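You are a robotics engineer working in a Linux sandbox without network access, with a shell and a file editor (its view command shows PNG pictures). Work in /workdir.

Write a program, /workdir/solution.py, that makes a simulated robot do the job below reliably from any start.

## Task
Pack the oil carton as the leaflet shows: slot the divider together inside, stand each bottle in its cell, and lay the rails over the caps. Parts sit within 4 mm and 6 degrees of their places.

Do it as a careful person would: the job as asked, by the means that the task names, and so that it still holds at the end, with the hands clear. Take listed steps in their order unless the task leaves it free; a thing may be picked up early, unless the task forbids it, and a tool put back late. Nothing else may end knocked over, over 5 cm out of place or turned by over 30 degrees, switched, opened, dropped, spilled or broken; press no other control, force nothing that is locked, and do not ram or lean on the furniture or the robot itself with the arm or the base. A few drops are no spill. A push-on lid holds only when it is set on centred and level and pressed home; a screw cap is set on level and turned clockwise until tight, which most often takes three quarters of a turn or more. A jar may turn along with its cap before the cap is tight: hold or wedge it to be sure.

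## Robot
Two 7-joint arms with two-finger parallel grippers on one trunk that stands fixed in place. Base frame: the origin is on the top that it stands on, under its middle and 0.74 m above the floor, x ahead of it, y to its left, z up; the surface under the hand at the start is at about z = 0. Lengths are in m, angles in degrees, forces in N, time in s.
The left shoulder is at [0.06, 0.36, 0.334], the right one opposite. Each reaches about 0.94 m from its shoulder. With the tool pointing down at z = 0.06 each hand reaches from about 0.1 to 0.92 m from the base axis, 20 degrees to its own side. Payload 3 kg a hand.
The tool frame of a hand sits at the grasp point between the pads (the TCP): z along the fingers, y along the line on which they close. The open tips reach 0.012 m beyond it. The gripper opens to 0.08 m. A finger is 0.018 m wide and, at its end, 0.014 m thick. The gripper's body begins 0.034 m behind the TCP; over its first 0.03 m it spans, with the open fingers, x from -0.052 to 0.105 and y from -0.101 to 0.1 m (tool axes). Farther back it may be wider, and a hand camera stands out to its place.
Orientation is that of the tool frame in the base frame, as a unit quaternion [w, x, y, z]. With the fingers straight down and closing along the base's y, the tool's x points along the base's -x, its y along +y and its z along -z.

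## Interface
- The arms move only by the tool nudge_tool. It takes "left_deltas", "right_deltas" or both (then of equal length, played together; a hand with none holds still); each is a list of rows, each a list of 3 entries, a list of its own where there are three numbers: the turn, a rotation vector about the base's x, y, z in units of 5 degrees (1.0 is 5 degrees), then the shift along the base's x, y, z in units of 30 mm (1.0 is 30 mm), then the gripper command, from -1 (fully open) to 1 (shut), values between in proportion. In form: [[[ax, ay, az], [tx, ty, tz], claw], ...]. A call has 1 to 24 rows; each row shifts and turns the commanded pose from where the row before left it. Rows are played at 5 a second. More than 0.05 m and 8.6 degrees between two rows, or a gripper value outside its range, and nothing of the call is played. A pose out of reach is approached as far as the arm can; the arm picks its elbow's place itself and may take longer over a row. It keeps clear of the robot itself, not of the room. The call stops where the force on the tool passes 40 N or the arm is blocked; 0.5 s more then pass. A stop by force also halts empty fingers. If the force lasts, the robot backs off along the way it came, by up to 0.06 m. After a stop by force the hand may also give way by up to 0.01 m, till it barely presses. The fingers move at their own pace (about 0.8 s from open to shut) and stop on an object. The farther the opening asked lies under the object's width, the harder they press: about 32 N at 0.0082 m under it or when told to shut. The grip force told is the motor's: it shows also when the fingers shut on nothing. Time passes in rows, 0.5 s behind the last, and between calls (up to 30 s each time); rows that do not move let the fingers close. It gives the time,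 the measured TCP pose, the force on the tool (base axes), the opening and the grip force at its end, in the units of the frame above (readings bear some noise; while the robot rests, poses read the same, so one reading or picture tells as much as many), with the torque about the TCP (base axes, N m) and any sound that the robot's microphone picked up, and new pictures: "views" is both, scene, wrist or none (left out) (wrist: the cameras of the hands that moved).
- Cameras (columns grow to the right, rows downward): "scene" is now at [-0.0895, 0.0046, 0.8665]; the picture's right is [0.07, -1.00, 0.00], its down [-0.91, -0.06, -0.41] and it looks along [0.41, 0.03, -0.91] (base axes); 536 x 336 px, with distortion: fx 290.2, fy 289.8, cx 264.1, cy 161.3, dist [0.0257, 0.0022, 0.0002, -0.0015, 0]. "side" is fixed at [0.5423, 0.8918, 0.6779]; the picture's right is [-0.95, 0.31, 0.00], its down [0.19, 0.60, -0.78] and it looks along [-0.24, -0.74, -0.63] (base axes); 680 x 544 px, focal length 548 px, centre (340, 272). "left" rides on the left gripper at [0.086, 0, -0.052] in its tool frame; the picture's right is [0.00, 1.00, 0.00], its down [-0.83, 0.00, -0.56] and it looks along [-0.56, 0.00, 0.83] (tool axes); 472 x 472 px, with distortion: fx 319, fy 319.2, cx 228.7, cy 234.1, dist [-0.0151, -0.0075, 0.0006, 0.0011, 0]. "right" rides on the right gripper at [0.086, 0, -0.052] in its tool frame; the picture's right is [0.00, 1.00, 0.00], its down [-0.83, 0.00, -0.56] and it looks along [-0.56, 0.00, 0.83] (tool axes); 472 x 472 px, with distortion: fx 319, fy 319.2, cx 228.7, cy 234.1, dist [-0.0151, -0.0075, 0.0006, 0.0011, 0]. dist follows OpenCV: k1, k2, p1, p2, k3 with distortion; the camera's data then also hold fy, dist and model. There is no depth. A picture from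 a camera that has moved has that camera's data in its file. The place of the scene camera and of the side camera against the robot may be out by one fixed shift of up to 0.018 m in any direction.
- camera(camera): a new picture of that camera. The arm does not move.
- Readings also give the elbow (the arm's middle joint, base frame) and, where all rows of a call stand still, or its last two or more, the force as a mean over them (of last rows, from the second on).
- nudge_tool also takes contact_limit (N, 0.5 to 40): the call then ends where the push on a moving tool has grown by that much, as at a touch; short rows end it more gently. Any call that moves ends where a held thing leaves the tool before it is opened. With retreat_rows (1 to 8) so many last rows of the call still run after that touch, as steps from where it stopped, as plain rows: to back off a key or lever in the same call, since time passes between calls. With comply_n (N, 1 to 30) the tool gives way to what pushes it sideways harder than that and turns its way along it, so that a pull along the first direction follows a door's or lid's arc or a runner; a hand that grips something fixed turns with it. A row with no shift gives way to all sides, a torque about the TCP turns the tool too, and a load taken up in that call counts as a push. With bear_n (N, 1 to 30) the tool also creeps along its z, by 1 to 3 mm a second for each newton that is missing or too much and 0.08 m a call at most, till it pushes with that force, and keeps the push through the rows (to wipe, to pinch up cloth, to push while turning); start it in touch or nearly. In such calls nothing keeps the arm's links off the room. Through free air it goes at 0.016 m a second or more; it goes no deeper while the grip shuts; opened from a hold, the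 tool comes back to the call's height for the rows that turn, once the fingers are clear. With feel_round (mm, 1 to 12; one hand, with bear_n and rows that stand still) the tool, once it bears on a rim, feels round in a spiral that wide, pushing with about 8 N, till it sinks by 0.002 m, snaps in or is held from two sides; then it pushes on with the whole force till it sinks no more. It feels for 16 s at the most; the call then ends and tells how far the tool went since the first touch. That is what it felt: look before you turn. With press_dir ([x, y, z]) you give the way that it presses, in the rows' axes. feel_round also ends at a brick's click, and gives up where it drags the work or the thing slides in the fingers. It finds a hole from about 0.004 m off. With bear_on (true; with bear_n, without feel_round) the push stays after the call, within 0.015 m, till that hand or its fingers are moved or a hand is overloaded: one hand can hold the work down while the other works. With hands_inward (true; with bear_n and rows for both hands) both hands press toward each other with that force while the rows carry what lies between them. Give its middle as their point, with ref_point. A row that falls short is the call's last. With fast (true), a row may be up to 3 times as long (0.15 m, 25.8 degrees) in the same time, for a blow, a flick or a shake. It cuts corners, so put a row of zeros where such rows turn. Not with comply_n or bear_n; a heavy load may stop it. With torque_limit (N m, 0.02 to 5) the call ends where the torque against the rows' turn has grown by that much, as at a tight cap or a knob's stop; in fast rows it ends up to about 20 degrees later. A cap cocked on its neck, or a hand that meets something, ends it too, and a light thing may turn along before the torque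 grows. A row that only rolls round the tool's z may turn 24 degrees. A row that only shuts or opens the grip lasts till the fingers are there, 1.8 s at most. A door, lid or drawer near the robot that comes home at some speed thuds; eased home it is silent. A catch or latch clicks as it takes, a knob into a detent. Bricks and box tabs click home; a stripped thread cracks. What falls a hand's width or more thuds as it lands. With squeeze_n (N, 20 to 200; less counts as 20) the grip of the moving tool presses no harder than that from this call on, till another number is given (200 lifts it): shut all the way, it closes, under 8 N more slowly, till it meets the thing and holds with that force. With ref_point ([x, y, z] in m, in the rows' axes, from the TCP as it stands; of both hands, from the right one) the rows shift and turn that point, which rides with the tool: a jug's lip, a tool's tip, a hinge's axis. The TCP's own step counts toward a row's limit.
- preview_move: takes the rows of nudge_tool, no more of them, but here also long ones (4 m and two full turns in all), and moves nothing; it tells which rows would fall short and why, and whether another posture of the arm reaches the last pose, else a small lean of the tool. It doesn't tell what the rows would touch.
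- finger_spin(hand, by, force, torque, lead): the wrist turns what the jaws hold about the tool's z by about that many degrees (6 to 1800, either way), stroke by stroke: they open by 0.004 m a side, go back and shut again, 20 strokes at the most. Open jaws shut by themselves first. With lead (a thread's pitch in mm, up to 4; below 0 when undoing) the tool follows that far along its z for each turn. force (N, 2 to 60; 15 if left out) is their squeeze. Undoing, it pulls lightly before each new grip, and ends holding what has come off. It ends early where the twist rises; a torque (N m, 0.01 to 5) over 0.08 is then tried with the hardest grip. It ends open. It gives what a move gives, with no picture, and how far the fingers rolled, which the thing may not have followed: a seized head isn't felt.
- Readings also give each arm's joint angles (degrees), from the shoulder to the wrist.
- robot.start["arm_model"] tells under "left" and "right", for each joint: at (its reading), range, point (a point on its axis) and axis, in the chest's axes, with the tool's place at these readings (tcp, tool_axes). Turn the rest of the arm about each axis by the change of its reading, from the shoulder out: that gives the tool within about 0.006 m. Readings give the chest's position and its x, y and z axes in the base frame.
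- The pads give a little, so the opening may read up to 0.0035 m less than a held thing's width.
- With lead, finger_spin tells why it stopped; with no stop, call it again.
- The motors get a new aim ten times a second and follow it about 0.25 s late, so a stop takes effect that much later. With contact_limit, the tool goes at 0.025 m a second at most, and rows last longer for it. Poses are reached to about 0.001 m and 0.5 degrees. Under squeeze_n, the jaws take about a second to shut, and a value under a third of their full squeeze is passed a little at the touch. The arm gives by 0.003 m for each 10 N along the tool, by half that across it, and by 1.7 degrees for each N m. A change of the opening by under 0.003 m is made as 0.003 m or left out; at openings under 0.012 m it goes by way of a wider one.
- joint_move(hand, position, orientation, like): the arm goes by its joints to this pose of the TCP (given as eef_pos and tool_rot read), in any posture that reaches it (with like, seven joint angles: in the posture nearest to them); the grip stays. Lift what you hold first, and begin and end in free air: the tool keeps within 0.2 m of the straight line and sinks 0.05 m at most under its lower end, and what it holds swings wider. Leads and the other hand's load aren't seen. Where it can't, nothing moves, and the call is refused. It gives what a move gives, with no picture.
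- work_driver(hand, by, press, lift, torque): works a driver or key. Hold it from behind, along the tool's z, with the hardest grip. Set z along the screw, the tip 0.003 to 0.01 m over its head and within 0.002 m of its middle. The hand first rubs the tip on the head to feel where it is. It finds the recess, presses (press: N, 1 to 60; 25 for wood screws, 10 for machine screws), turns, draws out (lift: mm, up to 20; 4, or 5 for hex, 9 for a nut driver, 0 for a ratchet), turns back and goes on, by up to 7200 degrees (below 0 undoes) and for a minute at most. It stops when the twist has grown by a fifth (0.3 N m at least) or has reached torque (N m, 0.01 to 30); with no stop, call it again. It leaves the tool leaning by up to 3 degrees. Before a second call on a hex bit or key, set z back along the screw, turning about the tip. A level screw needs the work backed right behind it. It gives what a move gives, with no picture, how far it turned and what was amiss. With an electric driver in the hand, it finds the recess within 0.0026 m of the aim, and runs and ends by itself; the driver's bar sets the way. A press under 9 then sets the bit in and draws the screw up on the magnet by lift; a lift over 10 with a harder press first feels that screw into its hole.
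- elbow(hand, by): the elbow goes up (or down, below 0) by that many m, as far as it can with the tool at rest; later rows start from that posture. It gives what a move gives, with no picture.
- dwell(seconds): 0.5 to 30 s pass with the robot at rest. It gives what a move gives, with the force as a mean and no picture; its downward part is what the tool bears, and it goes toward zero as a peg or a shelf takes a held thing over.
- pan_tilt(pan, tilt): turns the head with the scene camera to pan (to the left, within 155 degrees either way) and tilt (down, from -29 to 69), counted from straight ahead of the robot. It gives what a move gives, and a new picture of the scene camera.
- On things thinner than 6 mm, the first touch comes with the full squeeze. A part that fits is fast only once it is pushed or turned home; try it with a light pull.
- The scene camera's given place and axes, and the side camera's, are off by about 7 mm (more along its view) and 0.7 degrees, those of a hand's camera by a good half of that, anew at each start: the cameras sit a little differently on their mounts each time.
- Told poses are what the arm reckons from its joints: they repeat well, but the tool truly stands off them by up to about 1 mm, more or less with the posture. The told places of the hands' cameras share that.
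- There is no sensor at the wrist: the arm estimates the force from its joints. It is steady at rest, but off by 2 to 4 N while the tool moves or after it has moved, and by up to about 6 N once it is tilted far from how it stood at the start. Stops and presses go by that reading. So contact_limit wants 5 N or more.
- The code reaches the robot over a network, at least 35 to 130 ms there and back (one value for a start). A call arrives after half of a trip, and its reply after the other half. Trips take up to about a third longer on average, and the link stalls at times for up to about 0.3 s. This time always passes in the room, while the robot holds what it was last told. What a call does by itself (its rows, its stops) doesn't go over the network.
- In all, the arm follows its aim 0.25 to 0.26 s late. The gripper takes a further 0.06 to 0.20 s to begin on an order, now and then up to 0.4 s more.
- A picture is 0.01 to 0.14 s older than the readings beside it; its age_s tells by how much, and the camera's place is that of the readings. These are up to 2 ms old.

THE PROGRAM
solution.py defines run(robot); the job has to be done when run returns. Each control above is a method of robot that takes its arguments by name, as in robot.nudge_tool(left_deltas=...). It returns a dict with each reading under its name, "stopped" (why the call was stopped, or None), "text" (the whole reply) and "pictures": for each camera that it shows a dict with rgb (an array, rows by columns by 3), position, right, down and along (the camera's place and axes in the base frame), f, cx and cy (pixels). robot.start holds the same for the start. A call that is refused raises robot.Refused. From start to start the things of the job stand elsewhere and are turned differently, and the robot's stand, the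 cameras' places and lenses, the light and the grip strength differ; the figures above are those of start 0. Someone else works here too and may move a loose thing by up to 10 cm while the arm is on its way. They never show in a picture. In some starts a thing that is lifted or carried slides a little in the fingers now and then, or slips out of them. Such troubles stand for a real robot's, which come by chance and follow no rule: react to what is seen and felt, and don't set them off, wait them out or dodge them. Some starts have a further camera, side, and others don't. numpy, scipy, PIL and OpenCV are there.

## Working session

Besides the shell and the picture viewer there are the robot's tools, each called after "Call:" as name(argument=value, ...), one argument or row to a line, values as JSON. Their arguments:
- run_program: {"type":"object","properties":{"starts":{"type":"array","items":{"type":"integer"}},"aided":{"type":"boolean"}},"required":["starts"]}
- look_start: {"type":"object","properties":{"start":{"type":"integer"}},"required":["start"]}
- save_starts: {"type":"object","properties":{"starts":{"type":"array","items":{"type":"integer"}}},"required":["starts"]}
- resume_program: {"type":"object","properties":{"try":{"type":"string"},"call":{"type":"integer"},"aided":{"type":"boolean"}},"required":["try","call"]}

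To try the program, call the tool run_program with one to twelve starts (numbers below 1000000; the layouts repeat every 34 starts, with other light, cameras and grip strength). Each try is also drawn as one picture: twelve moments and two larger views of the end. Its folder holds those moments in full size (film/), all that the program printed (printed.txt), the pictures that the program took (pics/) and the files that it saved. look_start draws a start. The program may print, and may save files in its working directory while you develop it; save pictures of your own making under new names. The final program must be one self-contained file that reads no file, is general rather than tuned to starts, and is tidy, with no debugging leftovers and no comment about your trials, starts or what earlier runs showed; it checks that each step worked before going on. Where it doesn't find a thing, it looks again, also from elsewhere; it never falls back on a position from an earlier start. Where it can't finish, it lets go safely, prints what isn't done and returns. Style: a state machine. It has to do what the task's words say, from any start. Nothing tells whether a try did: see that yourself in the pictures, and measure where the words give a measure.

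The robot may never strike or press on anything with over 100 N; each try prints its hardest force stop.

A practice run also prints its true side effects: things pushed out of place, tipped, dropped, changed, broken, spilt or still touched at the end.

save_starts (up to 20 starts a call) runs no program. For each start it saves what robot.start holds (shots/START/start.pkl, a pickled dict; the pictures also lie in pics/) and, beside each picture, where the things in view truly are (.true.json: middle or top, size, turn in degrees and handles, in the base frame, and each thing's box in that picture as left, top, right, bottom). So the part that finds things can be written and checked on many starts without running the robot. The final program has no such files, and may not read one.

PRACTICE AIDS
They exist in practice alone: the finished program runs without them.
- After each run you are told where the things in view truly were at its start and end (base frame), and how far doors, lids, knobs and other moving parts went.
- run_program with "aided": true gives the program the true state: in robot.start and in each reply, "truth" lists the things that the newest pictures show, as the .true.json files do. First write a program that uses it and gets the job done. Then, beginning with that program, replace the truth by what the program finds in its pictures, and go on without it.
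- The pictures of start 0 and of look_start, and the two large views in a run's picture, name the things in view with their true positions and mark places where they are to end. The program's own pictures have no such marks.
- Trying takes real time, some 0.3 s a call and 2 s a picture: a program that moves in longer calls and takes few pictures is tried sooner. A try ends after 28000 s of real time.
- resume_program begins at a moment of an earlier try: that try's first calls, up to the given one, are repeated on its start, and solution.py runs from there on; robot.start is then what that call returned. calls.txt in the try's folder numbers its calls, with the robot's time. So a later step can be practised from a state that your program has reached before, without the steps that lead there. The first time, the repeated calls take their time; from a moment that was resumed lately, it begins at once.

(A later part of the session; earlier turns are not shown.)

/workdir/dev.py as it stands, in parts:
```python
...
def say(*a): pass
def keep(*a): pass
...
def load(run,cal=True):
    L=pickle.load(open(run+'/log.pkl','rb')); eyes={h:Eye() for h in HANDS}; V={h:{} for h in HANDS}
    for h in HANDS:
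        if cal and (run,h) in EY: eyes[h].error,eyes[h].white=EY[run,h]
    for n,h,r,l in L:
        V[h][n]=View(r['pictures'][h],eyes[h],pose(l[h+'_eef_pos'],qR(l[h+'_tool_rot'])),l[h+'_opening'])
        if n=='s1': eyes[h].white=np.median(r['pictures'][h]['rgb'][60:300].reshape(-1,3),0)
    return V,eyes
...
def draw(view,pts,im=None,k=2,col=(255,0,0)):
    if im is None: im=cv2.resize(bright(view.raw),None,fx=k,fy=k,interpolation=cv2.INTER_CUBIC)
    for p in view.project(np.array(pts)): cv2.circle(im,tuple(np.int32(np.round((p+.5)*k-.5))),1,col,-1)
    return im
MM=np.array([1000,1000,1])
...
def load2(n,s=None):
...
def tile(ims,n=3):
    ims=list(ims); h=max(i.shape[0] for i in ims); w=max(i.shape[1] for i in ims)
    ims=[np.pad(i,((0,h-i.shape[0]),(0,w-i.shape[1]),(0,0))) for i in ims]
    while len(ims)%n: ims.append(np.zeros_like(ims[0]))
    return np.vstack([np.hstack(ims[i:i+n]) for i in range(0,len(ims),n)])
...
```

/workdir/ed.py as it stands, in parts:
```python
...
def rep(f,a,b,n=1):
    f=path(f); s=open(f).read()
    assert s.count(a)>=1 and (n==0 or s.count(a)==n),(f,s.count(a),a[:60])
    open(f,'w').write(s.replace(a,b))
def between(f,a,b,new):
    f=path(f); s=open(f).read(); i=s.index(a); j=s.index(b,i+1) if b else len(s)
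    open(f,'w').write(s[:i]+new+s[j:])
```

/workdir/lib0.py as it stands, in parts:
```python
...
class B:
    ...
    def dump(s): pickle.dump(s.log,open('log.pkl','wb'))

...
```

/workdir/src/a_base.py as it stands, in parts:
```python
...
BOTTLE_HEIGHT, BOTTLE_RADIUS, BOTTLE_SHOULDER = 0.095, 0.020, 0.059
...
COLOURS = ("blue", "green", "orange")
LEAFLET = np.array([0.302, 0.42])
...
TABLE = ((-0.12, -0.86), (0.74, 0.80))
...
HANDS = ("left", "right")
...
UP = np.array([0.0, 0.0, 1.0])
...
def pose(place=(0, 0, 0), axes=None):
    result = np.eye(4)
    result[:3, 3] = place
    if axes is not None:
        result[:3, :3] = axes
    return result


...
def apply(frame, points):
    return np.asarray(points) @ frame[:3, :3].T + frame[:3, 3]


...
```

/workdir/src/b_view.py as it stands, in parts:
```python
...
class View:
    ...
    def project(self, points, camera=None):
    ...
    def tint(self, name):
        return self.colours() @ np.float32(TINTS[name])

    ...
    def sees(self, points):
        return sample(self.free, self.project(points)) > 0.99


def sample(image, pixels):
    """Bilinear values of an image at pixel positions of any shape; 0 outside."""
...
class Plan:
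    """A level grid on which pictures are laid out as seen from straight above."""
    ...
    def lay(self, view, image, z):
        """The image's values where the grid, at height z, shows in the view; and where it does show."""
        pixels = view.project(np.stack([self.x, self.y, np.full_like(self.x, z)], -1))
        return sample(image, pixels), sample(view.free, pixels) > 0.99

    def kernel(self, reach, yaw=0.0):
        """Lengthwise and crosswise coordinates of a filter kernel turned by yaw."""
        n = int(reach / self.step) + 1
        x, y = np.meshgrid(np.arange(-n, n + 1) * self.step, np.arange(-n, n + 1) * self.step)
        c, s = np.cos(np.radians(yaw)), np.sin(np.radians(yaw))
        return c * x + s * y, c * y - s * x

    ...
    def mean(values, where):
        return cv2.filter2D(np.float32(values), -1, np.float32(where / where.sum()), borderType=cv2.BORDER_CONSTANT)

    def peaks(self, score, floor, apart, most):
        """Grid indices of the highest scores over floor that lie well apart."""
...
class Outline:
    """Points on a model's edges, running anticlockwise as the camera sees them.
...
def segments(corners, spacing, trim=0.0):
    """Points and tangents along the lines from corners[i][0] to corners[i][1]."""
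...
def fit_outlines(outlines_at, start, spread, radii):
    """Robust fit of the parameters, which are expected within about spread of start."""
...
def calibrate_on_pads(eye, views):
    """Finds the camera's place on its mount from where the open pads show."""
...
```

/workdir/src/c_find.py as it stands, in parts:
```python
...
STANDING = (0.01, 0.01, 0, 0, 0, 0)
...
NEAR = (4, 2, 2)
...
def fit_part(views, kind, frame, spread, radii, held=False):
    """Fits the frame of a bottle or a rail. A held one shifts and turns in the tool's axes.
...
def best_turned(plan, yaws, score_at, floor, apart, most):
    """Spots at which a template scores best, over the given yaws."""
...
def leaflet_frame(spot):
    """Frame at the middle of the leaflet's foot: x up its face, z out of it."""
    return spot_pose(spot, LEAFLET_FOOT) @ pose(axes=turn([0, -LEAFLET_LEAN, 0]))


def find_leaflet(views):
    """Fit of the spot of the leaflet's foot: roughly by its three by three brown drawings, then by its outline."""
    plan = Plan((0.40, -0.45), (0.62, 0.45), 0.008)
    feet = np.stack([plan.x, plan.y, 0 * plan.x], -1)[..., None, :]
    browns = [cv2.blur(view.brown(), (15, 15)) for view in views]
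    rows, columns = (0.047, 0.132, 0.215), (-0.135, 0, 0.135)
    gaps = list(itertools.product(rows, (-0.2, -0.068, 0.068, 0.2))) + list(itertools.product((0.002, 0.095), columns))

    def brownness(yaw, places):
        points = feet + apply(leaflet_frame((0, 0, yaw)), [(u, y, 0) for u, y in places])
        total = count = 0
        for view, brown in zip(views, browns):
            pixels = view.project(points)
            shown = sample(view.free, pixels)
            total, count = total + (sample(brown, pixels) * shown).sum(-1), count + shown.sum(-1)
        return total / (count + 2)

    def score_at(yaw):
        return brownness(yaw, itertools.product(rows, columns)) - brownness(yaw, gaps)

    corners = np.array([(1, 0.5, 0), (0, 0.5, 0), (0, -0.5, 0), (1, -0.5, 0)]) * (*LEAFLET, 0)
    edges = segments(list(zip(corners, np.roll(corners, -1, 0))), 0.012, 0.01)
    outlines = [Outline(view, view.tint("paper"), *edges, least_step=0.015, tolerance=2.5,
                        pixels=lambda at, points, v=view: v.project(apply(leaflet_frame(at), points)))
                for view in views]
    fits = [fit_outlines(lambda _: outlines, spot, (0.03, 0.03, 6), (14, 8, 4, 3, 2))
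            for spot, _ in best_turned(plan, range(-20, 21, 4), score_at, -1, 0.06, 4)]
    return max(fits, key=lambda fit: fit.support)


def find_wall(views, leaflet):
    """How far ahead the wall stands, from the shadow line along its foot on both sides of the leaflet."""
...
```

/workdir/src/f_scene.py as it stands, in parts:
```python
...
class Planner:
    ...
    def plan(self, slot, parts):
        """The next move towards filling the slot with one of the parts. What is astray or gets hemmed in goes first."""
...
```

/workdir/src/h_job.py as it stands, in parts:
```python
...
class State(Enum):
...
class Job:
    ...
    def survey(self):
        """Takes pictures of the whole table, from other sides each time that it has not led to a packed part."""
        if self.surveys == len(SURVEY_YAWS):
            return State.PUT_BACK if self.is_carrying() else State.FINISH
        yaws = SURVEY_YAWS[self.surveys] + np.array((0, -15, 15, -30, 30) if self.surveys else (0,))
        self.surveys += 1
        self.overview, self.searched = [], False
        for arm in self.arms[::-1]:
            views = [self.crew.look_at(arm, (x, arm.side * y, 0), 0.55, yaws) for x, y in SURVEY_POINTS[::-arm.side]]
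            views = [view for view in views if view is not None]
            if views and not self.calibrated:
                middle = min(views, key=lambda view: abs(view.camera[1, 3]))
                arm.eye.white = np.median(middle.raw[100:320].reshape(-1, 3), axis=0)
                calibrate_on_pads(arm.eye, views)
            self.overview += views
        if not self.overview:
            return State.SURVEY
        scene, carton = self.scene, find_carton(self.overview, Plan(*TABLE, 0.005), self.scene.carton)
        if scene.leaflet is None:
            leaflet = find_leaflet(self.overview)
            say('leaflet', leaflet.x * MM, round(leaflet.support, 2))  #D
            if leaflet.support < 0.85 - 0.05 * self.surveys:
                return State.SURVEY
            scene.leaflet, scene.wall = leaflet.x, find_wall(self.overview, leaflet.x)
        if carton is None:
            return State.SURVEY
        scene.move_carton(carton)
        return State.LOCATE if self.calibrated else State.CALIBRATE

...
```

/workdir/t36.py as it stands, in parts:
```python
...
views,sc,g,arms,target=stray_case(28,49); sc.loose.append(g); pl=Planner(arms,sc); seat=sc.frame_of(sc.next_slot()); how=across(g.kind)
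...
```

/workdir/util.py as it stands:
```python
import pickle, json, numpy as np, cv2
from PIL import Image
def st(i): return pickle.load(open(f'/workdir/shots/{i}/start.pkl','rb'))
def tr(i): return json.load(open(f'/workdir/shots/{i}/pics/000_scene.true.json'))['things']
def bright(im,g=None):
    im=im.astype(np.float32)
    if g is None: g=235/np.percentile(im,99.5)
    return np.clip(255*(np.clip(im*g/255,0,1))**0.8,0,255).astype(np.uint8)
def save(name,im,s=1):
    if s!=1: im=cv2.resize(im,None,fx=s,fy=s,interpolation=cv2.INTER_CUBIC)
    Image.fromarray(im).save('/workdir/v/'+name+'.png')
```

View /workdir/v/a.png

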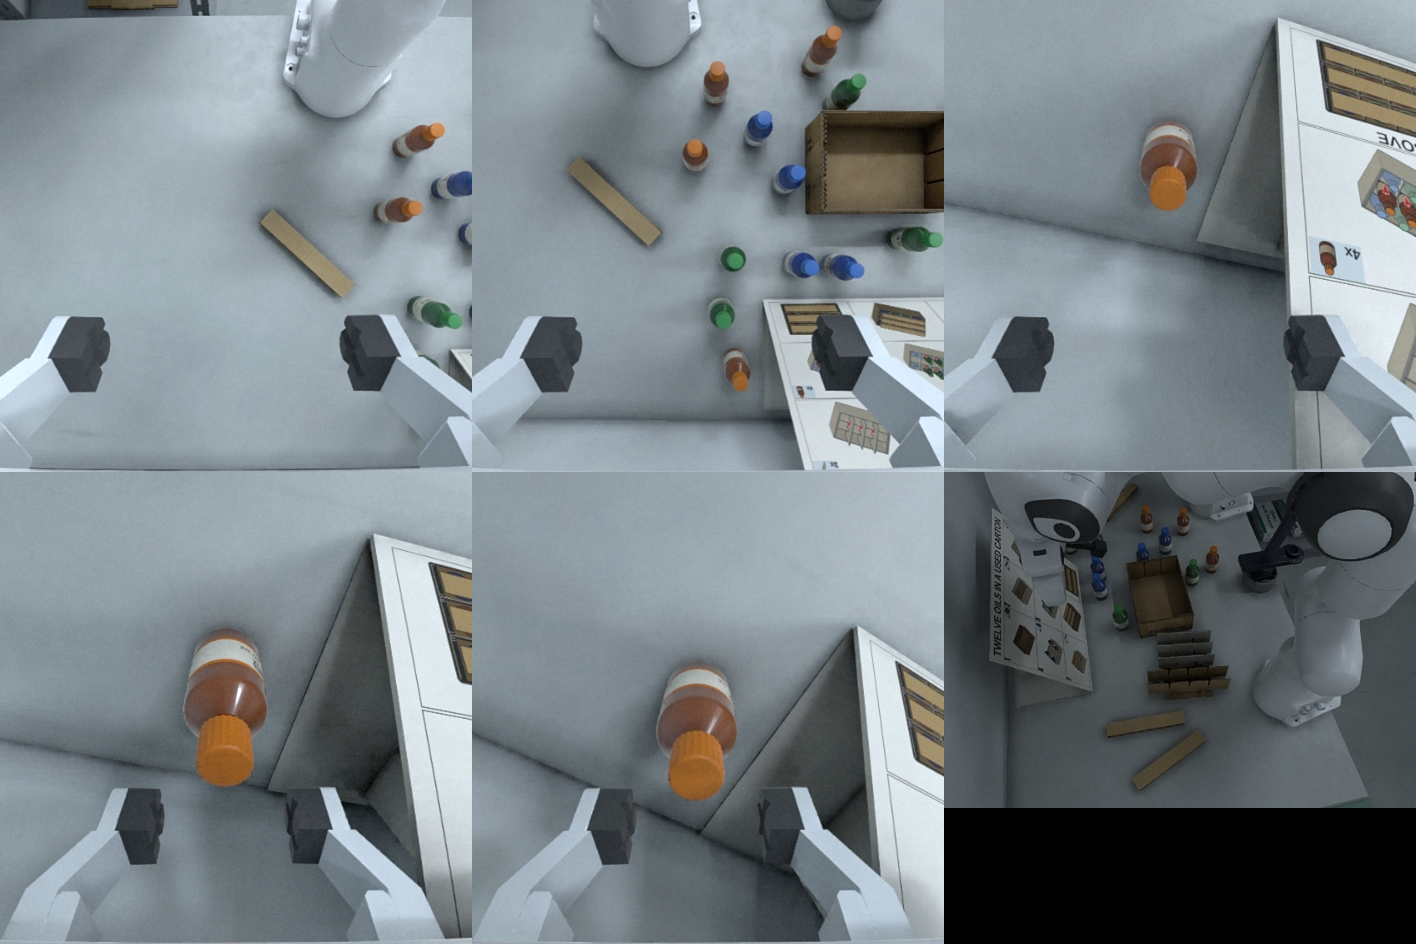

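```bash
cd /workdir && export OMP_NUM_THREADS=1 && cat > t43.py <<'EOF'
from dev import *
V,D=load2(34,291); k=D['keep']['scene'][0]; L=k['leaflet']; print(L)
corners = np.array([(1, 0.5, 0), (0, 0.5, 0), (0, -0.5, 0), (1, -0.5, 0)]) * (*LEAFLET, 0)
P=segments(list(zip(corners, np.roll(corners, -1, 0))), 0.012, 0.0)[0]
save('a',tile([draw(V[i],apply(leaflet_frame(L),P),k=1) for i in (0,1,2,3,4,5)],3))
EOF
python t43.py; for f in runs/0[123][0-9]_start*/out.txt; do s=${f#*start}; s=${s%/*}; l=$(grep -m1 " survey " $f | sed -E 's/.*\] \[([^]]*)\] (0\.[0-9]+).*/\1 \2/'); [ -n "$l" ] && echo "$((s%34)) $l $s"; done | awk '{printf "%d %.2f\n",$1,$3}' | sort -n | uniq -c | awk '{a[$2]=a[$2]" "$3"x"$1} END{for(k in a) print k":"a[k]}' | sort -n | tr '\n' ';'
```

```text
[0.53 0.17 0.25]
0: 0.08x3 0.09x3;1: 0.00x1 0.07x3;2: 0.02x6;3: 0.00x1 0.04x1 0.05x1;4: 0.04x3;5: 0.10x4;6: 0.00x1 0.02x3;7: -0.00x1 0.00x3;8: 0.00x1 0.01x9;9: 0.12x2;10: 0.08x1 0.09x3;11: 0.00x1 0.15x4;12: 0.00x1 0.15x1 0.16x2;13: 0.00x1 0.21x2 0.22x1;14: 0.00x1 0.14x4;15: 0.00x1 0.13x7;16: 0.00x1 0.15x2 0.16x1;17: 0.00x1 0.06x3;18: 0.00x1 0.07x6;19: 0.00x1 0.05x2 0.17x1;20: 0.00x1 0.14x5;21: 0.00x3 0.01x1;22: 0.13x7;23: 0.01x6 0.02x1;24: 0.04x1 0.05x3;25: 0.07x3;26: 0.06x3;27: 0.12x2;28: -0.15x2 -0.16x2;29: 0.17x2;30: -0.06x1 -0.20x2;31: 0.02x1 0.03x1;32: 0.05x2;33: 0.05x1 0.06x1;
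```

View /workdir/v/a.png

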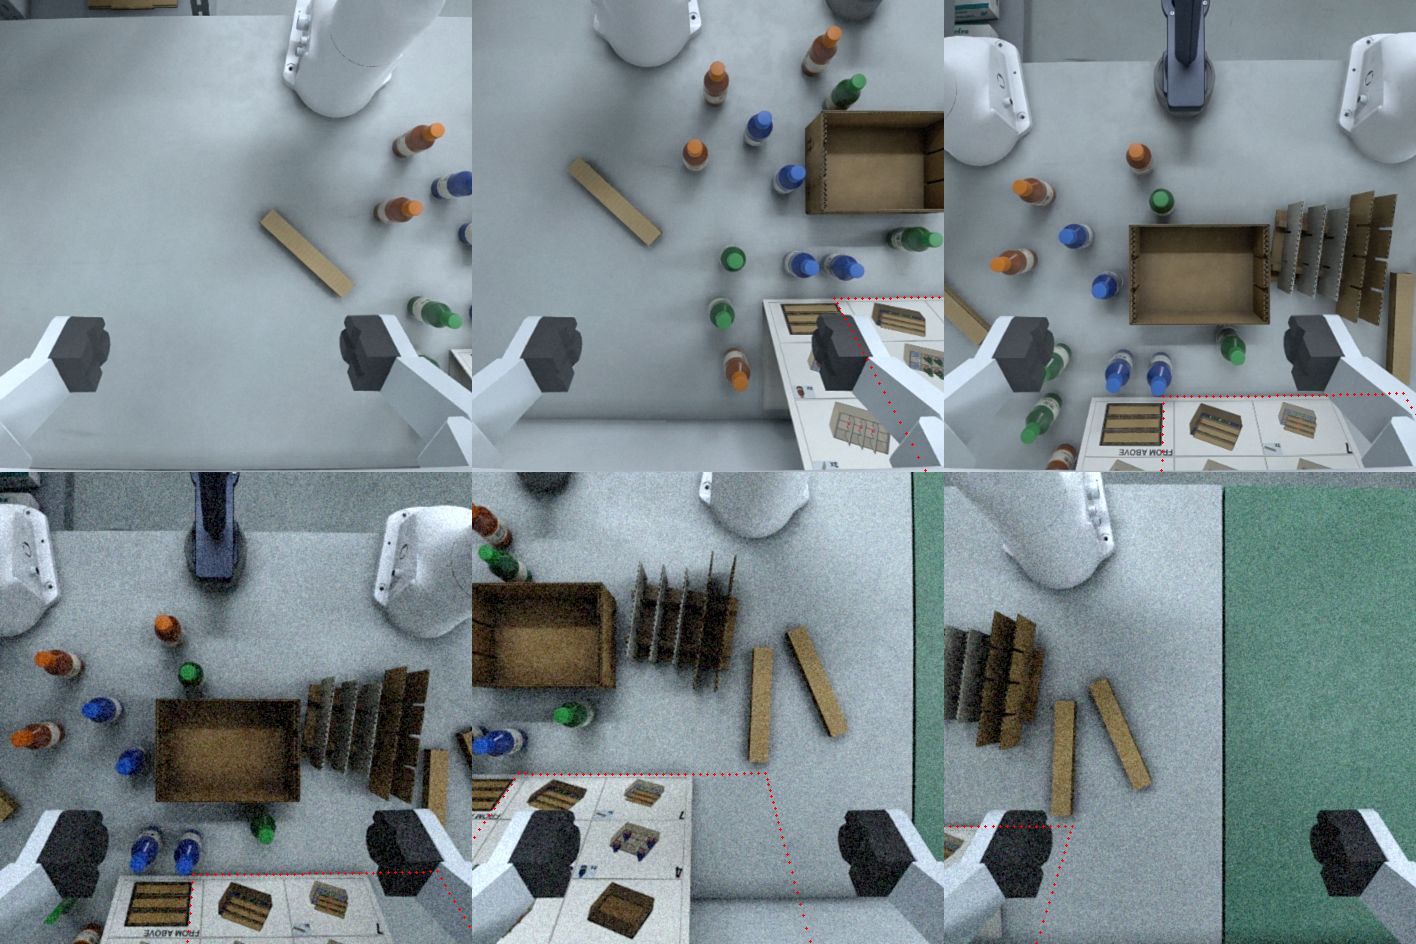

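```bash
cd /workdir && export OMP_NUM_THREADS=1 && cat > p.py <<'EOF'
from ed import *
F='c_find.py'
rep(F,'''"""Fit of the spot of the leaflet's foot: roughly by its three by three brown drawings, then by its outline."""''',
'''"""The spot of the leaflet's foot and its score: roughly by its nine brown drawings, then by its outline."""''')
rep(F,'''    edges = segments(list(zip(corners, np.roll(corners, -1, 0))), 0.012, 0.01)
    outlines = [Outline(view, view.tint("paper"), *edges, least_step=0.015, tolerance=2.5,
                        pixels=lambda at, points, v=view: v.project(apply(leaflet_frame(at), points)))
                for view in views]
    fits = [fit_outlines(lambda _: outlines, spot, (0.03, 0.03, 6), (14, 8, 4, 3, 2))
            for spot, _ in best_turned(plan, range(-20, 21, 4), score_at, -1, 0.06, 4)]
    return max(fits, key=lambda fit: fit.support)
''','''    edges = segments(list(zip(corners, np.roll(corners, -1, 0))), 0.012, 0.01)
    outlines = [Outline(view, cv2.GaussianBlur(view.tint("paper"), (0, 0), 1), *edges, least_step=0.012,
                        pixels=lambda at, points, v=view: v.project(apply(leaflet_frame(at), points)))
                for view in views]
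    spots = [fit_outlines(lambda _: outlines, spot, (0.03, 0.03, 6), (14, 8, 4, 3, 2)).x
             for spot, _ in best_turned(plan, range(-20, 21, 4), score_at, -1, 0.06, 5)]
    keep('leaflets', [(spot, paper_contrast(views, spot)) for spot in spots])  #D
    return max(((spot, paper_contrast(views, spot)) for spot in spots), key=lambda item: item[1])
''')
rep(F,'''def find_leaflet(views):''','''def paper_contrast(views, spot):
    """How clearly the leaflet's margin stands out from what lies beyond it: the mean over its foot and its sides."""
    length, half = LEAFLET[0], LEAFLET[1] / 2
    sides = [((length, half, 0), (0, half, 0)), ((0, half, 0), (0, -half, 0)), ((0, -half, 0), (length, -half, 0))]
    papers, contrasts = [cv2.blur(view.tint("paper"), (3, 3)) for view in views], []
    for side in sides:
        points, tangents = segments([side], 0.004, 0.01)
        both = apply(leaflet_frame(spot), [points + way * np.cross(UP, tangents) for way in (0.005, -0.008)])
        steps = np.concatenate([np.subtract(*sample(paper, view.project(both)))[view.sees(both).all(0)]
                                for view, paper in zip(views, papers)])
        contrasts.append(np.clip(steps / 0.12, -1, 1).sum() / (len(steps) + 5))
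    return np.mean(contrasts)


def find_leaflet(views):''')
F='h_job.py'
between(F,'            leaflet = find_leaflet(self.overview)','        if carton is None:','''            leaflet, score = find_leaflet(self.overview)
            say('leaflet', leaflet * MM, round(score, 2))  #D
            if score < 0.65 - 0.05 * self.surveys:
                return State.SURVEY
            scene.leaflet, scene.wall = leaflet, find_wall(self.overview, leaflet)
''')
EOF
python p.py && cat > t44.py <<'EOF'
import dev
from dev import *
K={}
def kp(n,x): K[n]=x
find_leaflet.__globals__['keep']=kp
out=[]
fs=[f for f in sorted(glob.glob('runs/0[123][0-9]_start*/dev.pkl')) if int(f[5:8]) in (12,13,14,19,20,22,33,34)]
for f in fs[int(sys.argv[1])::2]:
    n=int(f[5:8]); s=int(f.split('start')[1].split('/')[0]); V,D=load2(n,s)
    views=[V[i] for i in range(6) if D['views'][i]['state']=='SURVEY']
    for h in HANDS:
        vs=[v for v in views if v.m['hand']==h]
        if vs: calibrate_on_pads((setattr(vs[0].eye,'error',np.zeros(6)),vs[0].eye)[1],vs)
    spot,score=find_leaflet(views)
    other=max([c for p,c in K['leaflets'] if np.linalg.norm((p-spot)[:2])>0.02],default=-1)
    out.append((s%34,s,spot,score,other))
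pickle.dump(out,open('leaf%s.pkl'%sys.argv[1],'wb'))
EOF
cat > t45.py <<'EOF'
import pickle,numpy as np
R=pickle.load(open('leaf0.pkl','rb'))+pickle.load(open('leaf1.pkl','rb'))
print(len(R))
for L in range(34):
    r=[x for x in R if x[0]==L]
    if r:
        P=np.array([x[2] for x in r]); sp=np.ptp(P,axis=0)
        if sp[:2].max()>0.012 or sp[2]>1.5: print('layout',L,[(x[1],np.round(x[2],3).tolist(),round(x[3],2)) for x in r])
print('lowest',[(x[1],round(x[3],2),round(x[4],2)) for x in sorted(R,key=lambda x:x[3])[:8]])
print('runner-up',[(x[1],round(x[3],2),round(x[4],2)) for x in sorted(R,key=lambda x:-x[4])[:8]])
EOF
time (python t44.py 0 & python t44.py 1; wait); python t45.py
```

```text
96
layout 6 [(278, [0.537, 0.022, -0.132], np.float32(0.89)), (108, [0.532, 0.021, -1.321], np.float32(0.93)), (142, [0.532, 0.022, 0.576], np.float32(0.91)), (176, [0.533, 0.022, -0.358], np.float32(0.94))]
lowest [(280, np.float32(0.7), np.float32(0.21)), (272, np.float32(0.74), np.float32(0.25)), (279, np.float32(0.82), np.float32(0.26)), (159, np.float32(0.87), np.float32(0.47)), (131, np.float32(0.87), np.float32(0.39)), (285, np.float32(0.88), np.float32(0.33)), (278, np.float32(0.89), np.float32(0.3)), (172, np.float32(0.9), np.float32(0.33))]
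runner-up [(295, np.float32(0.96), np.float32(0.54)), (193, np.float32(0.94), np.float32(0.51)), (291, np.float32(0.95), np.float32(0.47)), (159, np.float32(0.87), np.float32(0.47)), (288, np.float32(0.96), np.float32(0.43)), (125, np.float32(0.97), np.float32(0.42)), (117, np.float32(0.96), np.float32(0.42)), (214, np.float32(0.96), np.float32(0.41))]
real	1m10.540s
user	2m9.305s
sys	0m7.393s
```

```bash
cd /workdir && export OMP_NUM_THREADS=1; for f in runs/0{19,20,22,33,34}_start*/out.txt; do l=$(grep -m1 " survey " $f | awk '{print $NF}'); [ "$l" != "bbbbgggglloooorrrsss" ] && echo "$f $l"; done; cat > t46.py <<'EOF'
from dev import *
ims=[]
for n,s in [tuple(map(int,a.split(':'))) for a in sys.argv[1:]]:
    V,D=load2(n,s); sc=D['keep']['scene']; first=sc[0]['loose']; views=[V[i] for i in range(6)]
    later=[p for k in sc[1:] for p in k['loose'] if p[0] in COLOURS and sum(q[0]==p[0] for q in first)<4 and all(np.linalg.norm(p[1][:2,3]-q[1][:2,3])>0.03 for q in first)]
    if not later: print(s,'none'); continue
    kind,fr=later[0]; top=fr[:3,3]+BOTTLE_HEIGHT*UP
    print(s,kind,fr[:2,3],[ (bool(v.sees(top)), round(fit_part([v],kind,fr,STANDING,NEAR).support,2)) for v in views])
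    for v in views:
        p=v.project(top)
        if (p>-10).all() and (p<482).all():
            im=np.pad(draw(v,[top],k=1),((80,80),(80,80),(0,0))); x,y=np.int32(p)+80
            ims.append(cv2.resize(im[y-60:y+60,x-60:x+60],(200,200)))
save('a',tile(ims,6))
EOF
python t46.py 33:275 33:278
```

```text
runs/019_start175/out.txt bbbgggglloooorrrsss
runs/033_start275/out.txt bbbbggggllooorrrsss
runs/033_start278/out.txt bbbgggglloooorrrsss
275 orange [ 0.39 -0.26] [(True, np.float64(1.0)), (True, np.float64(1.0)), (False, np.float64(1.0)), (True, np.float64(0.64)), (False, np.float64(0.0)), (False, np.float64(0.0))]
278 blue [ 0.34 -0.14] [(False, np.float64(0.0)), (True, np.float64(0.44)), (True, np.float64(0.67)), (True, np.float64(0.92)), (False, np.float64(0.0)), (False, np.float64(0.0))]
```

View /workdir/v/a.png

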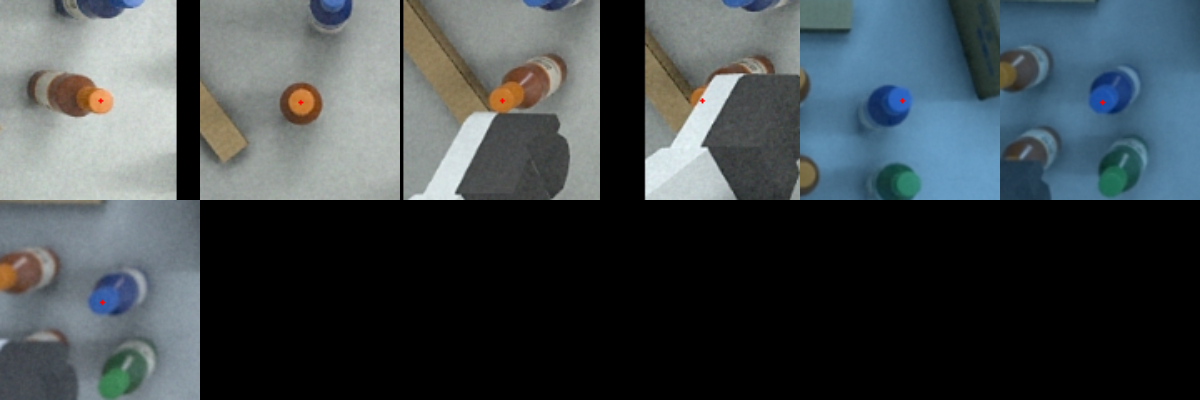

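```bash
cd /workdir && export OMP_NUM_THREADS=1 && cat > t47.py <<'EOF'
from dev import *
def cands(views,colour,plan,z=0.0,floor=0.15,most=10):
    radius = np.hypot(*plan.kernel(0.017))
    disc, rim = radius < 0.0095, (radius > 0.0125) & (radius < 0.016)
    total, count = np.zeros((2,) + plan.x.shape); per=[]
    for view in views:
        top, shown = plan.lay(view, view.tint(colour), z + BOTTLE_HEIGHT)
        shoulder, _ = plan.lay(view, view.tint(colour), z + BOTTLE_SHOULDER + 0.005)
        cap = plan.mean(top, disc) - 0.5 * np.maximum(plan.mean(top, rim), 0)
        score = np.minimum(cap, 5 * plan.mean(shoulder, disc))
        shown = plan.mean(shown, radius < 0.013) > 0.99
        total, count = total + score * shown, count + shown; per.append(np.where(shown,score,np.nan))
    score = total / np.maximum(count, 1); out=[]
    for at in plan.peaks(score, floor, 0.03, most):
        place = np.array([plan.x[at], plan.y[at]])
        seeing = [view for view in views if view.sees(np.r_[place, z + BOTTLE_HEIGHT])] or views
        fits = [fit_part([view], colour, pose((*place, z)), STANDING, NEAR) for view in seeing]
        out.append((place,score[at],[p[at] for p in per if np.isfinite(p[at])],[f.support for f in fits],[f.x[:2,3] for f in fits]))
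    return out
if __name__=='__main__':
  for n,s,c in ((33,275,'orange'),(33,278,'blue'),(19,175,'blue')):
    V,D=load2(n,s); views=[V[i] for i in range(6)]; print(s,[(p[0][0],p[1][:2,3].round(2).tolist()) for p in D['keep']['scene'][0]['loose'] if p[0]==c])
    for o in cands(views,c,Plan(*TABLE,0.002))[:7]: print('  ',o[0],round(o[1],2),np.array(o[2]),np.array(o[3]))
EOF
python t47.py
```

```text
275 [('o', [0.15, -0.23]), ('o', [0.08, -0.06]), ('o', [0.2, -0.4])]
   [ 0.15 -0.23] 0.78 [0.81 0.65 0.83 0.82] [0.98 1.   1.   1.  ]
   [ 0.39 -0.26] 0.74 [0.74 0.75] [1.   1.   0.61]
   [ 0.08 -0.06] 0.72 [0.71 0.74] [0.92 0.98]
   [ 0.2 -0.4] 0.61 [0.61 0.61] [1. 1.]
   [0.41 0.42] 0.27 [0.28 0.26] [0.5 0.4]
   [ 0.55 -0.06] 0.26 [0.27 0.25] [0.58 0.46 0.56]
   [0.37 0.42] 0.25 [0.27 0.24] [0.29 0.25]
278 [('b', [0.47, 0.1]), ('b', [0.53, -0.25]), ('b', [0.31, -0.32])]
   [0.47 0.1 ] 0.84 [0.95 0.82 0.77] [0.79 0.9  0.9 ]
   [ 0.34 -0.14] 0.81 [0.83 0.86 0.74] [0.35 0.48 0.92]
   [ 0.53 -0.25] 0.8 [0.8] [0.93 0.62]
   [ 0.31 -0.32] 0.8 [0.75 0.84 0.8 ] [0.71 0.62 0.79]
   [-0.09 -0.3 ] 0.29 [0.29] [0.48 0.08]
   [-0.09 -0.33] 0.27 [0.27] [0.44]
   [0.45 0.08] 0.21 [0.38 0.23 0.02] [0.46 0.42 0.15]
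175 [('b', [0.44, -0.07]), ('b', [0.07, -0.09]), ('b', [0.62, -0.21])]
   [ 0.42 -0.16] 0.85 [0.82 0.88] [0.54 0.88]
   [ 0.43 -0.07] 0.84 [0.8  0.91 0.82] [0.85 0.94 0.88]
   [ 0.07 -0.09] 0.76 [0.76 0.77] [0.75 0.73]
   [ 0.62 -0.21] 0.61 [0.61] [0.96]
   [ 0.58 -0.18] 0.21 [0.02 0.3  0.32] [0.   0.37 0.31]
   [ 0.59 -0.22] 0.21 [0.21] [0.25 0.15 0.33]
   [ 0.39 -0.14] 0.18 [0.01 0.34] [0.   0.29 0.43]
```

```bash
cd /workdir && ls && ls src runs | tail -40 && grep -n "def find_bottles" -A70 src/c_find.py && cat t47.py
```

```text
after.sh
build.py
built
cal1.py
cal2.py
cal3.py
chk.py
dev.py
devhook.py
drop1.py
drop2.py
ed.py
ends.py
ev.py
eyes.pkl
g_old.py
lay0.pkl
lay1.pkl
lay10.pkl
lay11.pkl
lay12.pkl
lay13.pkl
lay14.pkl
lay15.pkl
lay16.pkl
lay17.pkl
lay18.pkl
lay19.pkl
lay2.pkl
lay20.pkl
lay21.pkl
lay22.pkl
lay23.pkl
lay24.pkl
lay25.pkl
lay26.pkl
lay27.pkl
lay28.pkl
lay29.pkl
lay3.pkl
lay30.pkl
lay31.pkl
lay32.pkl
lay33.pkl
lay4.pkl
lay5.pkl
lay6.pkl
lay7.pkl
lay8.pkl
lay9.pkl
leaf0.pkl
leaf1.pkl
lg.sh
lib0.py
lint.py
p.py
pics
probe.py
probe2.py
runs
s0.txt
s1.txt
shots
show.py
show2.py
sim.py
sim2.py
sim3.py
sim4.py
sim5.py
solution.py
src
src_014
src_019
src_021
src_033
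src_034
src_035
start0
stray_21_34.pkl
stray_21_36.pkl
stray_21_39.pkl
stray_21_41.pkl
stray_21_42.pkl
stray_21_44.pkl
stray_21_48.pkl
stray_21_49.pkl
stray_21_50.pkl
stray_21_51.pkl
stray_21_52.pkl
t.py
t1.py
t10.py
t11.py
t12.py
t13.py
t14.py
t15.py
t16.py
t17.py
t18.py
t19.py
t2.py
t20.py
t21.py
t22.py
t23.py
t24.py
t25.py
t26.py
t27.py
t28.py
t29.py
t3.py
t30.py
t31.py
t32.py
t33.py
t34.py
t35.py
t36.py
t37.py
t38.py
t39.py
t4.py
t40.py
t41.py
t42.py
t43.py
t44.py
t45.py
t46.py
t47.py
t5.py
t6.py
t7.py
t8.py
t9.py
tex.pkl
topple1.py
util.py
v
why.py
032_start45
032_start46
032_start52
032_start54
032_start56
033_start272
033_start273
033_start274
033_start275
033_start276
033_start277
033_start278
033_start279
033_start280
033_start281
033_start282
033_start283
034_start284
034_start285
034_start286
034_start287
034_start288
034_start289
034_start290
034_start291
034_start292
034_start293
034_start294
034_start295

src:
a_base.py
b_view.py
c_find.py
d_arm.py
e_plan.py
e_stray.py
f_scene.py
g_crew.py
h_job.py
177:def find_bottles(all_views, plan, z=0.0, fallen=()):
178-    """Upright bottles that stand at height z, as (colour, frame), the surest first. fallen ones are given alike."""
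179-    radius = np.hypot(*plan.kernel(0.017))
180-    disc, rim = radius < 0.0095, (radius > 0.0125) & (radius < 0.016)
181-    found = []
182-    for colour in COLOURS:
183-        lying = [apply(frame, bottle_hull()) for kind, frame in fallen if kind == colour]
184-        views = [view.without(lying) for view in all_views]
185-        total, count = np.zeros((2,) + plan.x.shape)
186-        for view in views:
187-            top, shown = plan.lay(view, view.tint(colour), z + BOTTLE_HEIGHT)
188-            shoulder, _ = plan.lay(view, view.tint(colour), z + BOTTLE_SHOULDER + 0.005)
189-            cap = plan.mean(top, disc) - 0.5 * np.maximum(plan.mean(top, rim), 0)
190-            score = np.minimum(cap, 5 * plan.mean(shoulder, disc))
191-            shown = plan.mean(shown, radius < 0.013) > 0.99
192-            total, count = total + score * shown, count + shown
193-        score = total / np.maximum(count, 1)
194-        for at in plan.peaks(score, 0.4, 0.03, 6):
195-            place = np.array([plan.x[at], plan.y[at]])
196-            seeing = [view for view in views if view.sees(np.r_[place, z + BOTTLE_HEIGHT])] or views
197-            fits = [fit_part([view], colour, pose((*place, z)), STANDING, NEAR) for view in seeing]
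198-            frames = [fit.x for fit in fits if fit.support > 0.6]
199-            if len(frames) >= len(fits) / 2:
200-                found.append((score[at] + len(frames) / len(fits), colour, np.mean(frames, axis=0)))
201-    return [item[1:] for item in sorted(found, key=lambda item: -item[0])]
202-
203-
204-def best_turned(plan, yaws, score_at, floor, apart, most):
205-    """Spots at which a template scores best, over the given yaws."""
206-    best, best_yaw = np.full(plan.x.shape, -np.inf), np.zeros(plan.x.shape)
207-    for yaw in yaws:
208-        score = score_at(yaw)
209-        best_yaw[score > best] = yaw
210-        best = np.maximum(best, score)
211-    return [(np.array([plan.x[at], plan.y[at], best_yaw[at]]), best[at]) for at in plan.peaks(best, floor, apart, most)]
212-
213-
214-def blend(plan, views, feature, z):
215-    """Mean of a feature over the views at height z, and where any of them shows the grid."""
216-    layers = [plan.lay(view, feature(view), z) for view in views]
217-    count = sum(shown.astype(np.float32) for _, shown in layers)
218-    return sum(values * shown for values, shown in layers) / np.maximum(count, 1), count > 0
219-
220-
221-def inside(u, v, length, width):
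222-    return (np.abs(u) < length / 2) & (np.abs(v) < width / 2)
223-
224-
225-def find_fallen(views, plan):
226-    """Bottles that lie on their side, as (colour, frame)."""
227-    found = []
228-    for colour in COLOURS:
229-        tinted, _ = blend(plan, views, lambda view: np.clip(view.tint(colour) / 0.15, 0, 1), BOTTLE_RADIUS)
230-
231-        def score_at(yaw):
232-            u, v = plan.kernel(0.07, yaw)
233-            up = u + BOTTLE_HEIGHT / 2
234-            bottle = inside(u, v, BOTTLE_HEIGHT, 2 * np.where(up < BOTTLE_SHOULDER, BOTTLE_RADIUS, CAP_RADIUS))
235-            label = bottle & (up > LABEL[0]) & (up < LABEL[1])
236-            halo = inside(u, v, BOTTLE_HEIGHT + 0.024, 0.06) & ~bottle
237-            return plan.mean(tinted, bottle & ~label) - plan.mean(tinted, halo | label)
238-
239-        for spot, _ in best_turned(plan, range(0, 360, 12), score_at, 0.4, 0.05, 20):
240-            frame = laid(colour, spot)
241-            seeing = [view for view in views if view.sees(apply(frame, bottle_hull())).mean() > 0.7]
242-            fit = fit_part(seeing, colour, frame, LYING, (6, 4, 2, 2)) if seeing else None
243-            if fit and fit.support > 0.5: say('fallen', colour, spot * MM, round(_, 2), len(seeing), fit and round(fit.support, 2))  #D
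244-            if fit is not None and fit.support > 0.6:
245-                found.append((colour, fit.x))
246-    return found
247-
from dev import *
def cands(views,colour,plan,z=0.0,floor=0.15,most=10):
    radius = np.hypot(*plan.kernel(0.017))
    disc, rim = radius < 0.0095, (radius > 0.0125) & (radius < 0.016)
    total, count = np.zeros((2,) + plan.x.shape); per=[]
    for view in views:
        top, shown = plan.lay(view, view.tint(colour), z + BOTTLE_HEIGHT)
        shoulder, _ = plan.lay(view, view.tint(colour), z + BOTTLE_SHOULDER + 0.005)
        cap = plan.mean(top, disc) - 0.5 * np.maximum(plan.mean(top, rim), 0)
        score = np.minimum(cap, 5 * plan.mean(shoulder, disc))
        shown = plan.mean(shown, radius < 0.013) > 0.99
        total, count = total + score * shown, count + shown; per.append(np.where(shown,score,np.nan))
    score = total / np.maximum(count, 1); out=[]
    for at in plan.peaks(score, floor, 0.03, most):
        place = np.array([plan.x[at], plan.y[at]])
        seeing = [view for view in views if view.sees(np.r_[place, z + BOTTLE_HEIGHT])] or views
        fits = [fit_part([view], colour, pose((*place, z)), STANDING, NEAR) for view in seeing]
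        out.append((place,score[at],[p[at] for p in per if np.isfinite(p[at])],[f.support for f in fits],[f.x[:2,3] for f in fits]))
    return out
if __name__=='__main__':
  for n,s,c in ((33,275,'orange'),(33,278,'blue'),(19,175,'blue')):
    V,D=load2(n,s); views=[V[i] for i in range(6)]; print(s,[(p[0][0],p[1][:2,3].round(2).tolist()) for p in D['keep']['scene'][0]['loose'] if p[0]==c])
    for o in cands(views,c,Plan(*TABLE,0.002))[:7]: print('  ',o[0],round(o[1],2),np.array(o[2]),np.array(o[3]))
```

```bash
cd /workdir && export OMP_NUM_THREADS=1 && head -30 runs/033_start275/out.txt | cut -c1-260; grep -n "find_bottles" src/*.py; grep -n "def survey" -A60 src/f_scene.py; cat dev.py
```

```text
#0 v-1 -- WAKE
#2 v-1 -- SURVEY
#16 v5 find_carton [0.37 0.07 1.66] 0.9
#16 v5 leaflet [532.17  46.59   1.94] 0.98
#16 v5 -- CALIBRATE
#17 v5 route right 2 [-38.2 -39.2 -11.8 141.2  -7.4  77.4 -25.8] [ 32.4   21.41  11.22 103.51  18.92  81.56  36.62]
#20 v6 calib right 2 [3.13 3.12 1.22] [-0.09  0.07  0.13] [369.09  66.04   1.67] 0.9
#20 v6 route right 2 [ 31.2  21.5  12.5 103.3  18.6  81.6  36.8] [-39.25 -39.03 -10.91 141.12  -7.01  77.49 -26.22]
#26 v8 calib left 4 [-3.08  3.04 -4.11] [-0.11 -0.12  0.24] [370.29  65.97   1.52] 0.97
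#26 v8 -- LOCATE
#26 v8 fallen orange [280. 460. 180.] 0.55 2 0.25
#26 v8 fallen orange [380. 456.   0.] 0.54 2 0.25
#26 v8 fallen orange [ 328. -412.  216.] 0.5 2 0.24
#26 v8 fallen orange [288. 392. 180.] 0.46 3 0.24
#26 v8 fallen orange [388. 392.   0.] 0.45 3 0.23
#26 v8 fallen orange [ 404. -352.   36.] 0.45 3 0.25
#26 v8 fallen orange [724. 148.  84.] 0.42 1 0.19
#26 v8 fallen orange [ -60. -736.  276.] 0.4 0 None
#28 v9 rack [368.61 254.8    4.6 ] 0.8782
#28 v9 survey [370.29  65.97   1.52] [368.61 254.8    4.6 ] [0.53 0.05 1.94] 0.754 bbbbggggllooorrrsss
#28 v9 -- CHOOSE
#28 v9 plan long left 3.7 PROPER hold 1 [365.8  289.69] [  9. -17.   2. 161.   6.  51.  11.] slot
#31 v10 sight long 0.88 [0.28 0.17 0.  ] [ 0.    0.   -0.09]
#33 v11 sight long 0.81 [ 0.11 -0.31  0.  ] [0.   0.   0.03]
#36 v11 grip [-0.23 -0.32 -0.58] 0.0027
#40 v12 -- INSERT
#41 v13 held 0.96 [-0.03  0.   -0.02] [0.   0.05 0.  ] 2.7
#41 v13 carton True [-0.83 -0.53  0.03] 0.98 0.9 [-0.85 -0.54  0.02] 0.97
#45 v14 held 0.96 [0.   0.   0.02] [ 0. -0.  0.] 2.7
#45 v14 at seat [-0.11 -0.61 10.26] [ 0.01 -0.2  -0.13]
src/c_find.py:177:def find_bottles(all_views, plan, z=0.0, fallen=()):
src/h_job.py:130:        bottles = fallen + find_bottles(views, Plan(*TABLE, 0.002), fallen=fallen)
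src/h_job.py:176:        for colour, frame in find_bottles([view], Plan.around(scene.carton, 0.13, 0.002), CARTON_FLOOR):
import glob, sys, pickle, numpy as np, cv2
from util import st,tr,bright,save
np.set_printoptions(precision=2,suppress=True,linewidth=200)
exec(compile(''.join(open(f).read() for f in sorted(glob.glob('/workdir/src/*.py'))),'built','exec'))
open('/workdir/built','w').write(''.join(open(f).read() for f in sorted(glob.glob('/workdir/src/*.py'))))
def say(*a): pass
def keep(*a): pass
S=(35,37,38,40,43,45,46,58,62,63,66,67)
def qR(q): return Rotation.from_quat([q[1],q[2],q[3],q[0]]).as_matrix()
try: EY=pickle.load(open('/workdir/eyes.pkl','rb'))
except Exception: EY={}
def load(run,cal=True):
    L=pickle.load(open(run+'/log.pkl','rb')); eyes={h:Eye() for h in HANDS}; V={h:{} for h in HANDS}
    for h in HANDS:
        if cal and (run,h) in EY: eyes[h].error,eyes[h].white=EY[run,h]
    for n,h,r,l in L:
        V[h][n]=View(r['pictures'][h],eyes[h],pose(l[h+'_eef_pos'],qR(l[h+'_tool_rot'])),l[h+'_opening'])
        if n=='s1': eyes[h].white=np.median(r['pictures'][h]['rgb'][60:300].reshape(-1,3),0)
    return V,eyes
def truth(s,name): return [np.r_[t['centre'][:2],t.get('yaw',0)] for t in tr(s%34) if name in t['name']]
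def draw(view,pts,im=None,k=2,col=(255,0,0)):
    if im is None: im=cv2.resize(bright(view.raw),None,fx=k,fy=k,interpolation=cv2.INTER_CUBIC)
    for p in view.project(np.array(pts)): cv2.circle(im,tuple(np.int32(np.round((p+.5)*k-.5))),1,col,-1)
    return im
MM=np.array([1000,1000,1])
from PIL import Image
def run_of(n,s=None):
    return sorted(glob.glob('/workdir/runs/%03d_start%s'%(n,'*' if s is None else s)))[0]
def load2(n,s=None):
    run=run_of(n,s); D=pickle.load(open(run+'/dev.pkl','rb')); eyes={h:Eye(*D['eyes'][h]) for h in HANDS}
    files=sorted((f for f in glob.glob(run+'/pics/*.png') if '/000_' not in f and f.endswith(('left.png','right.png'))),key=lambda f:int(f.split('/')[-1].split('_')[0]))
    files=files[len(files)-len(D['views']):]
    class Lazy:
        def __len__(_): return len(D['views'])
        def __getitem__(_,i):
            m=D['views'][i]; pic=dict(m['pic']); pic['rgb']=np.array(Image.open(files[i]).convert('RGB'))
            v=View(pic,eyes[m['hand']],m['tool'],m['opening']); v.m=m; return v
    return Lazy(),D
def tile(ims,n=3):
    ims=list(ims); h=max(i.shape[0] for i in ims); w=max(i.shape[1] for i in ims)
    ims=[np.pad(i,((0,h-i.shape[0]),(0,w-i.shape[1]),(0,0))) for i in ims]
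    while len(ims)%n: ims.append(np.zeros_like(ims[0]))
    return np.vstack([np.hstack(ims[i:i+n]) for i in range(0,len(ims),n)])
def tlist(m,name=''):
    t=m['truth']; t=t['things'] if isinstance(t,dict) else t
    return [x for x in t or [] if name in x['name']]
def rim(spot,n=40,inset=0,z=None):
    c=np.array([(1,1),(-1,1),(-1,-1),(1,-1)])*(CARTON[:2]/2-inset); z=CARTON[2] if z is None else z
    return apply(spot_pose(spot),segments([((*a,z),(*b,z)) for a,b in zip(c,np.roll(c,-1,0))],0.012)[0])
```

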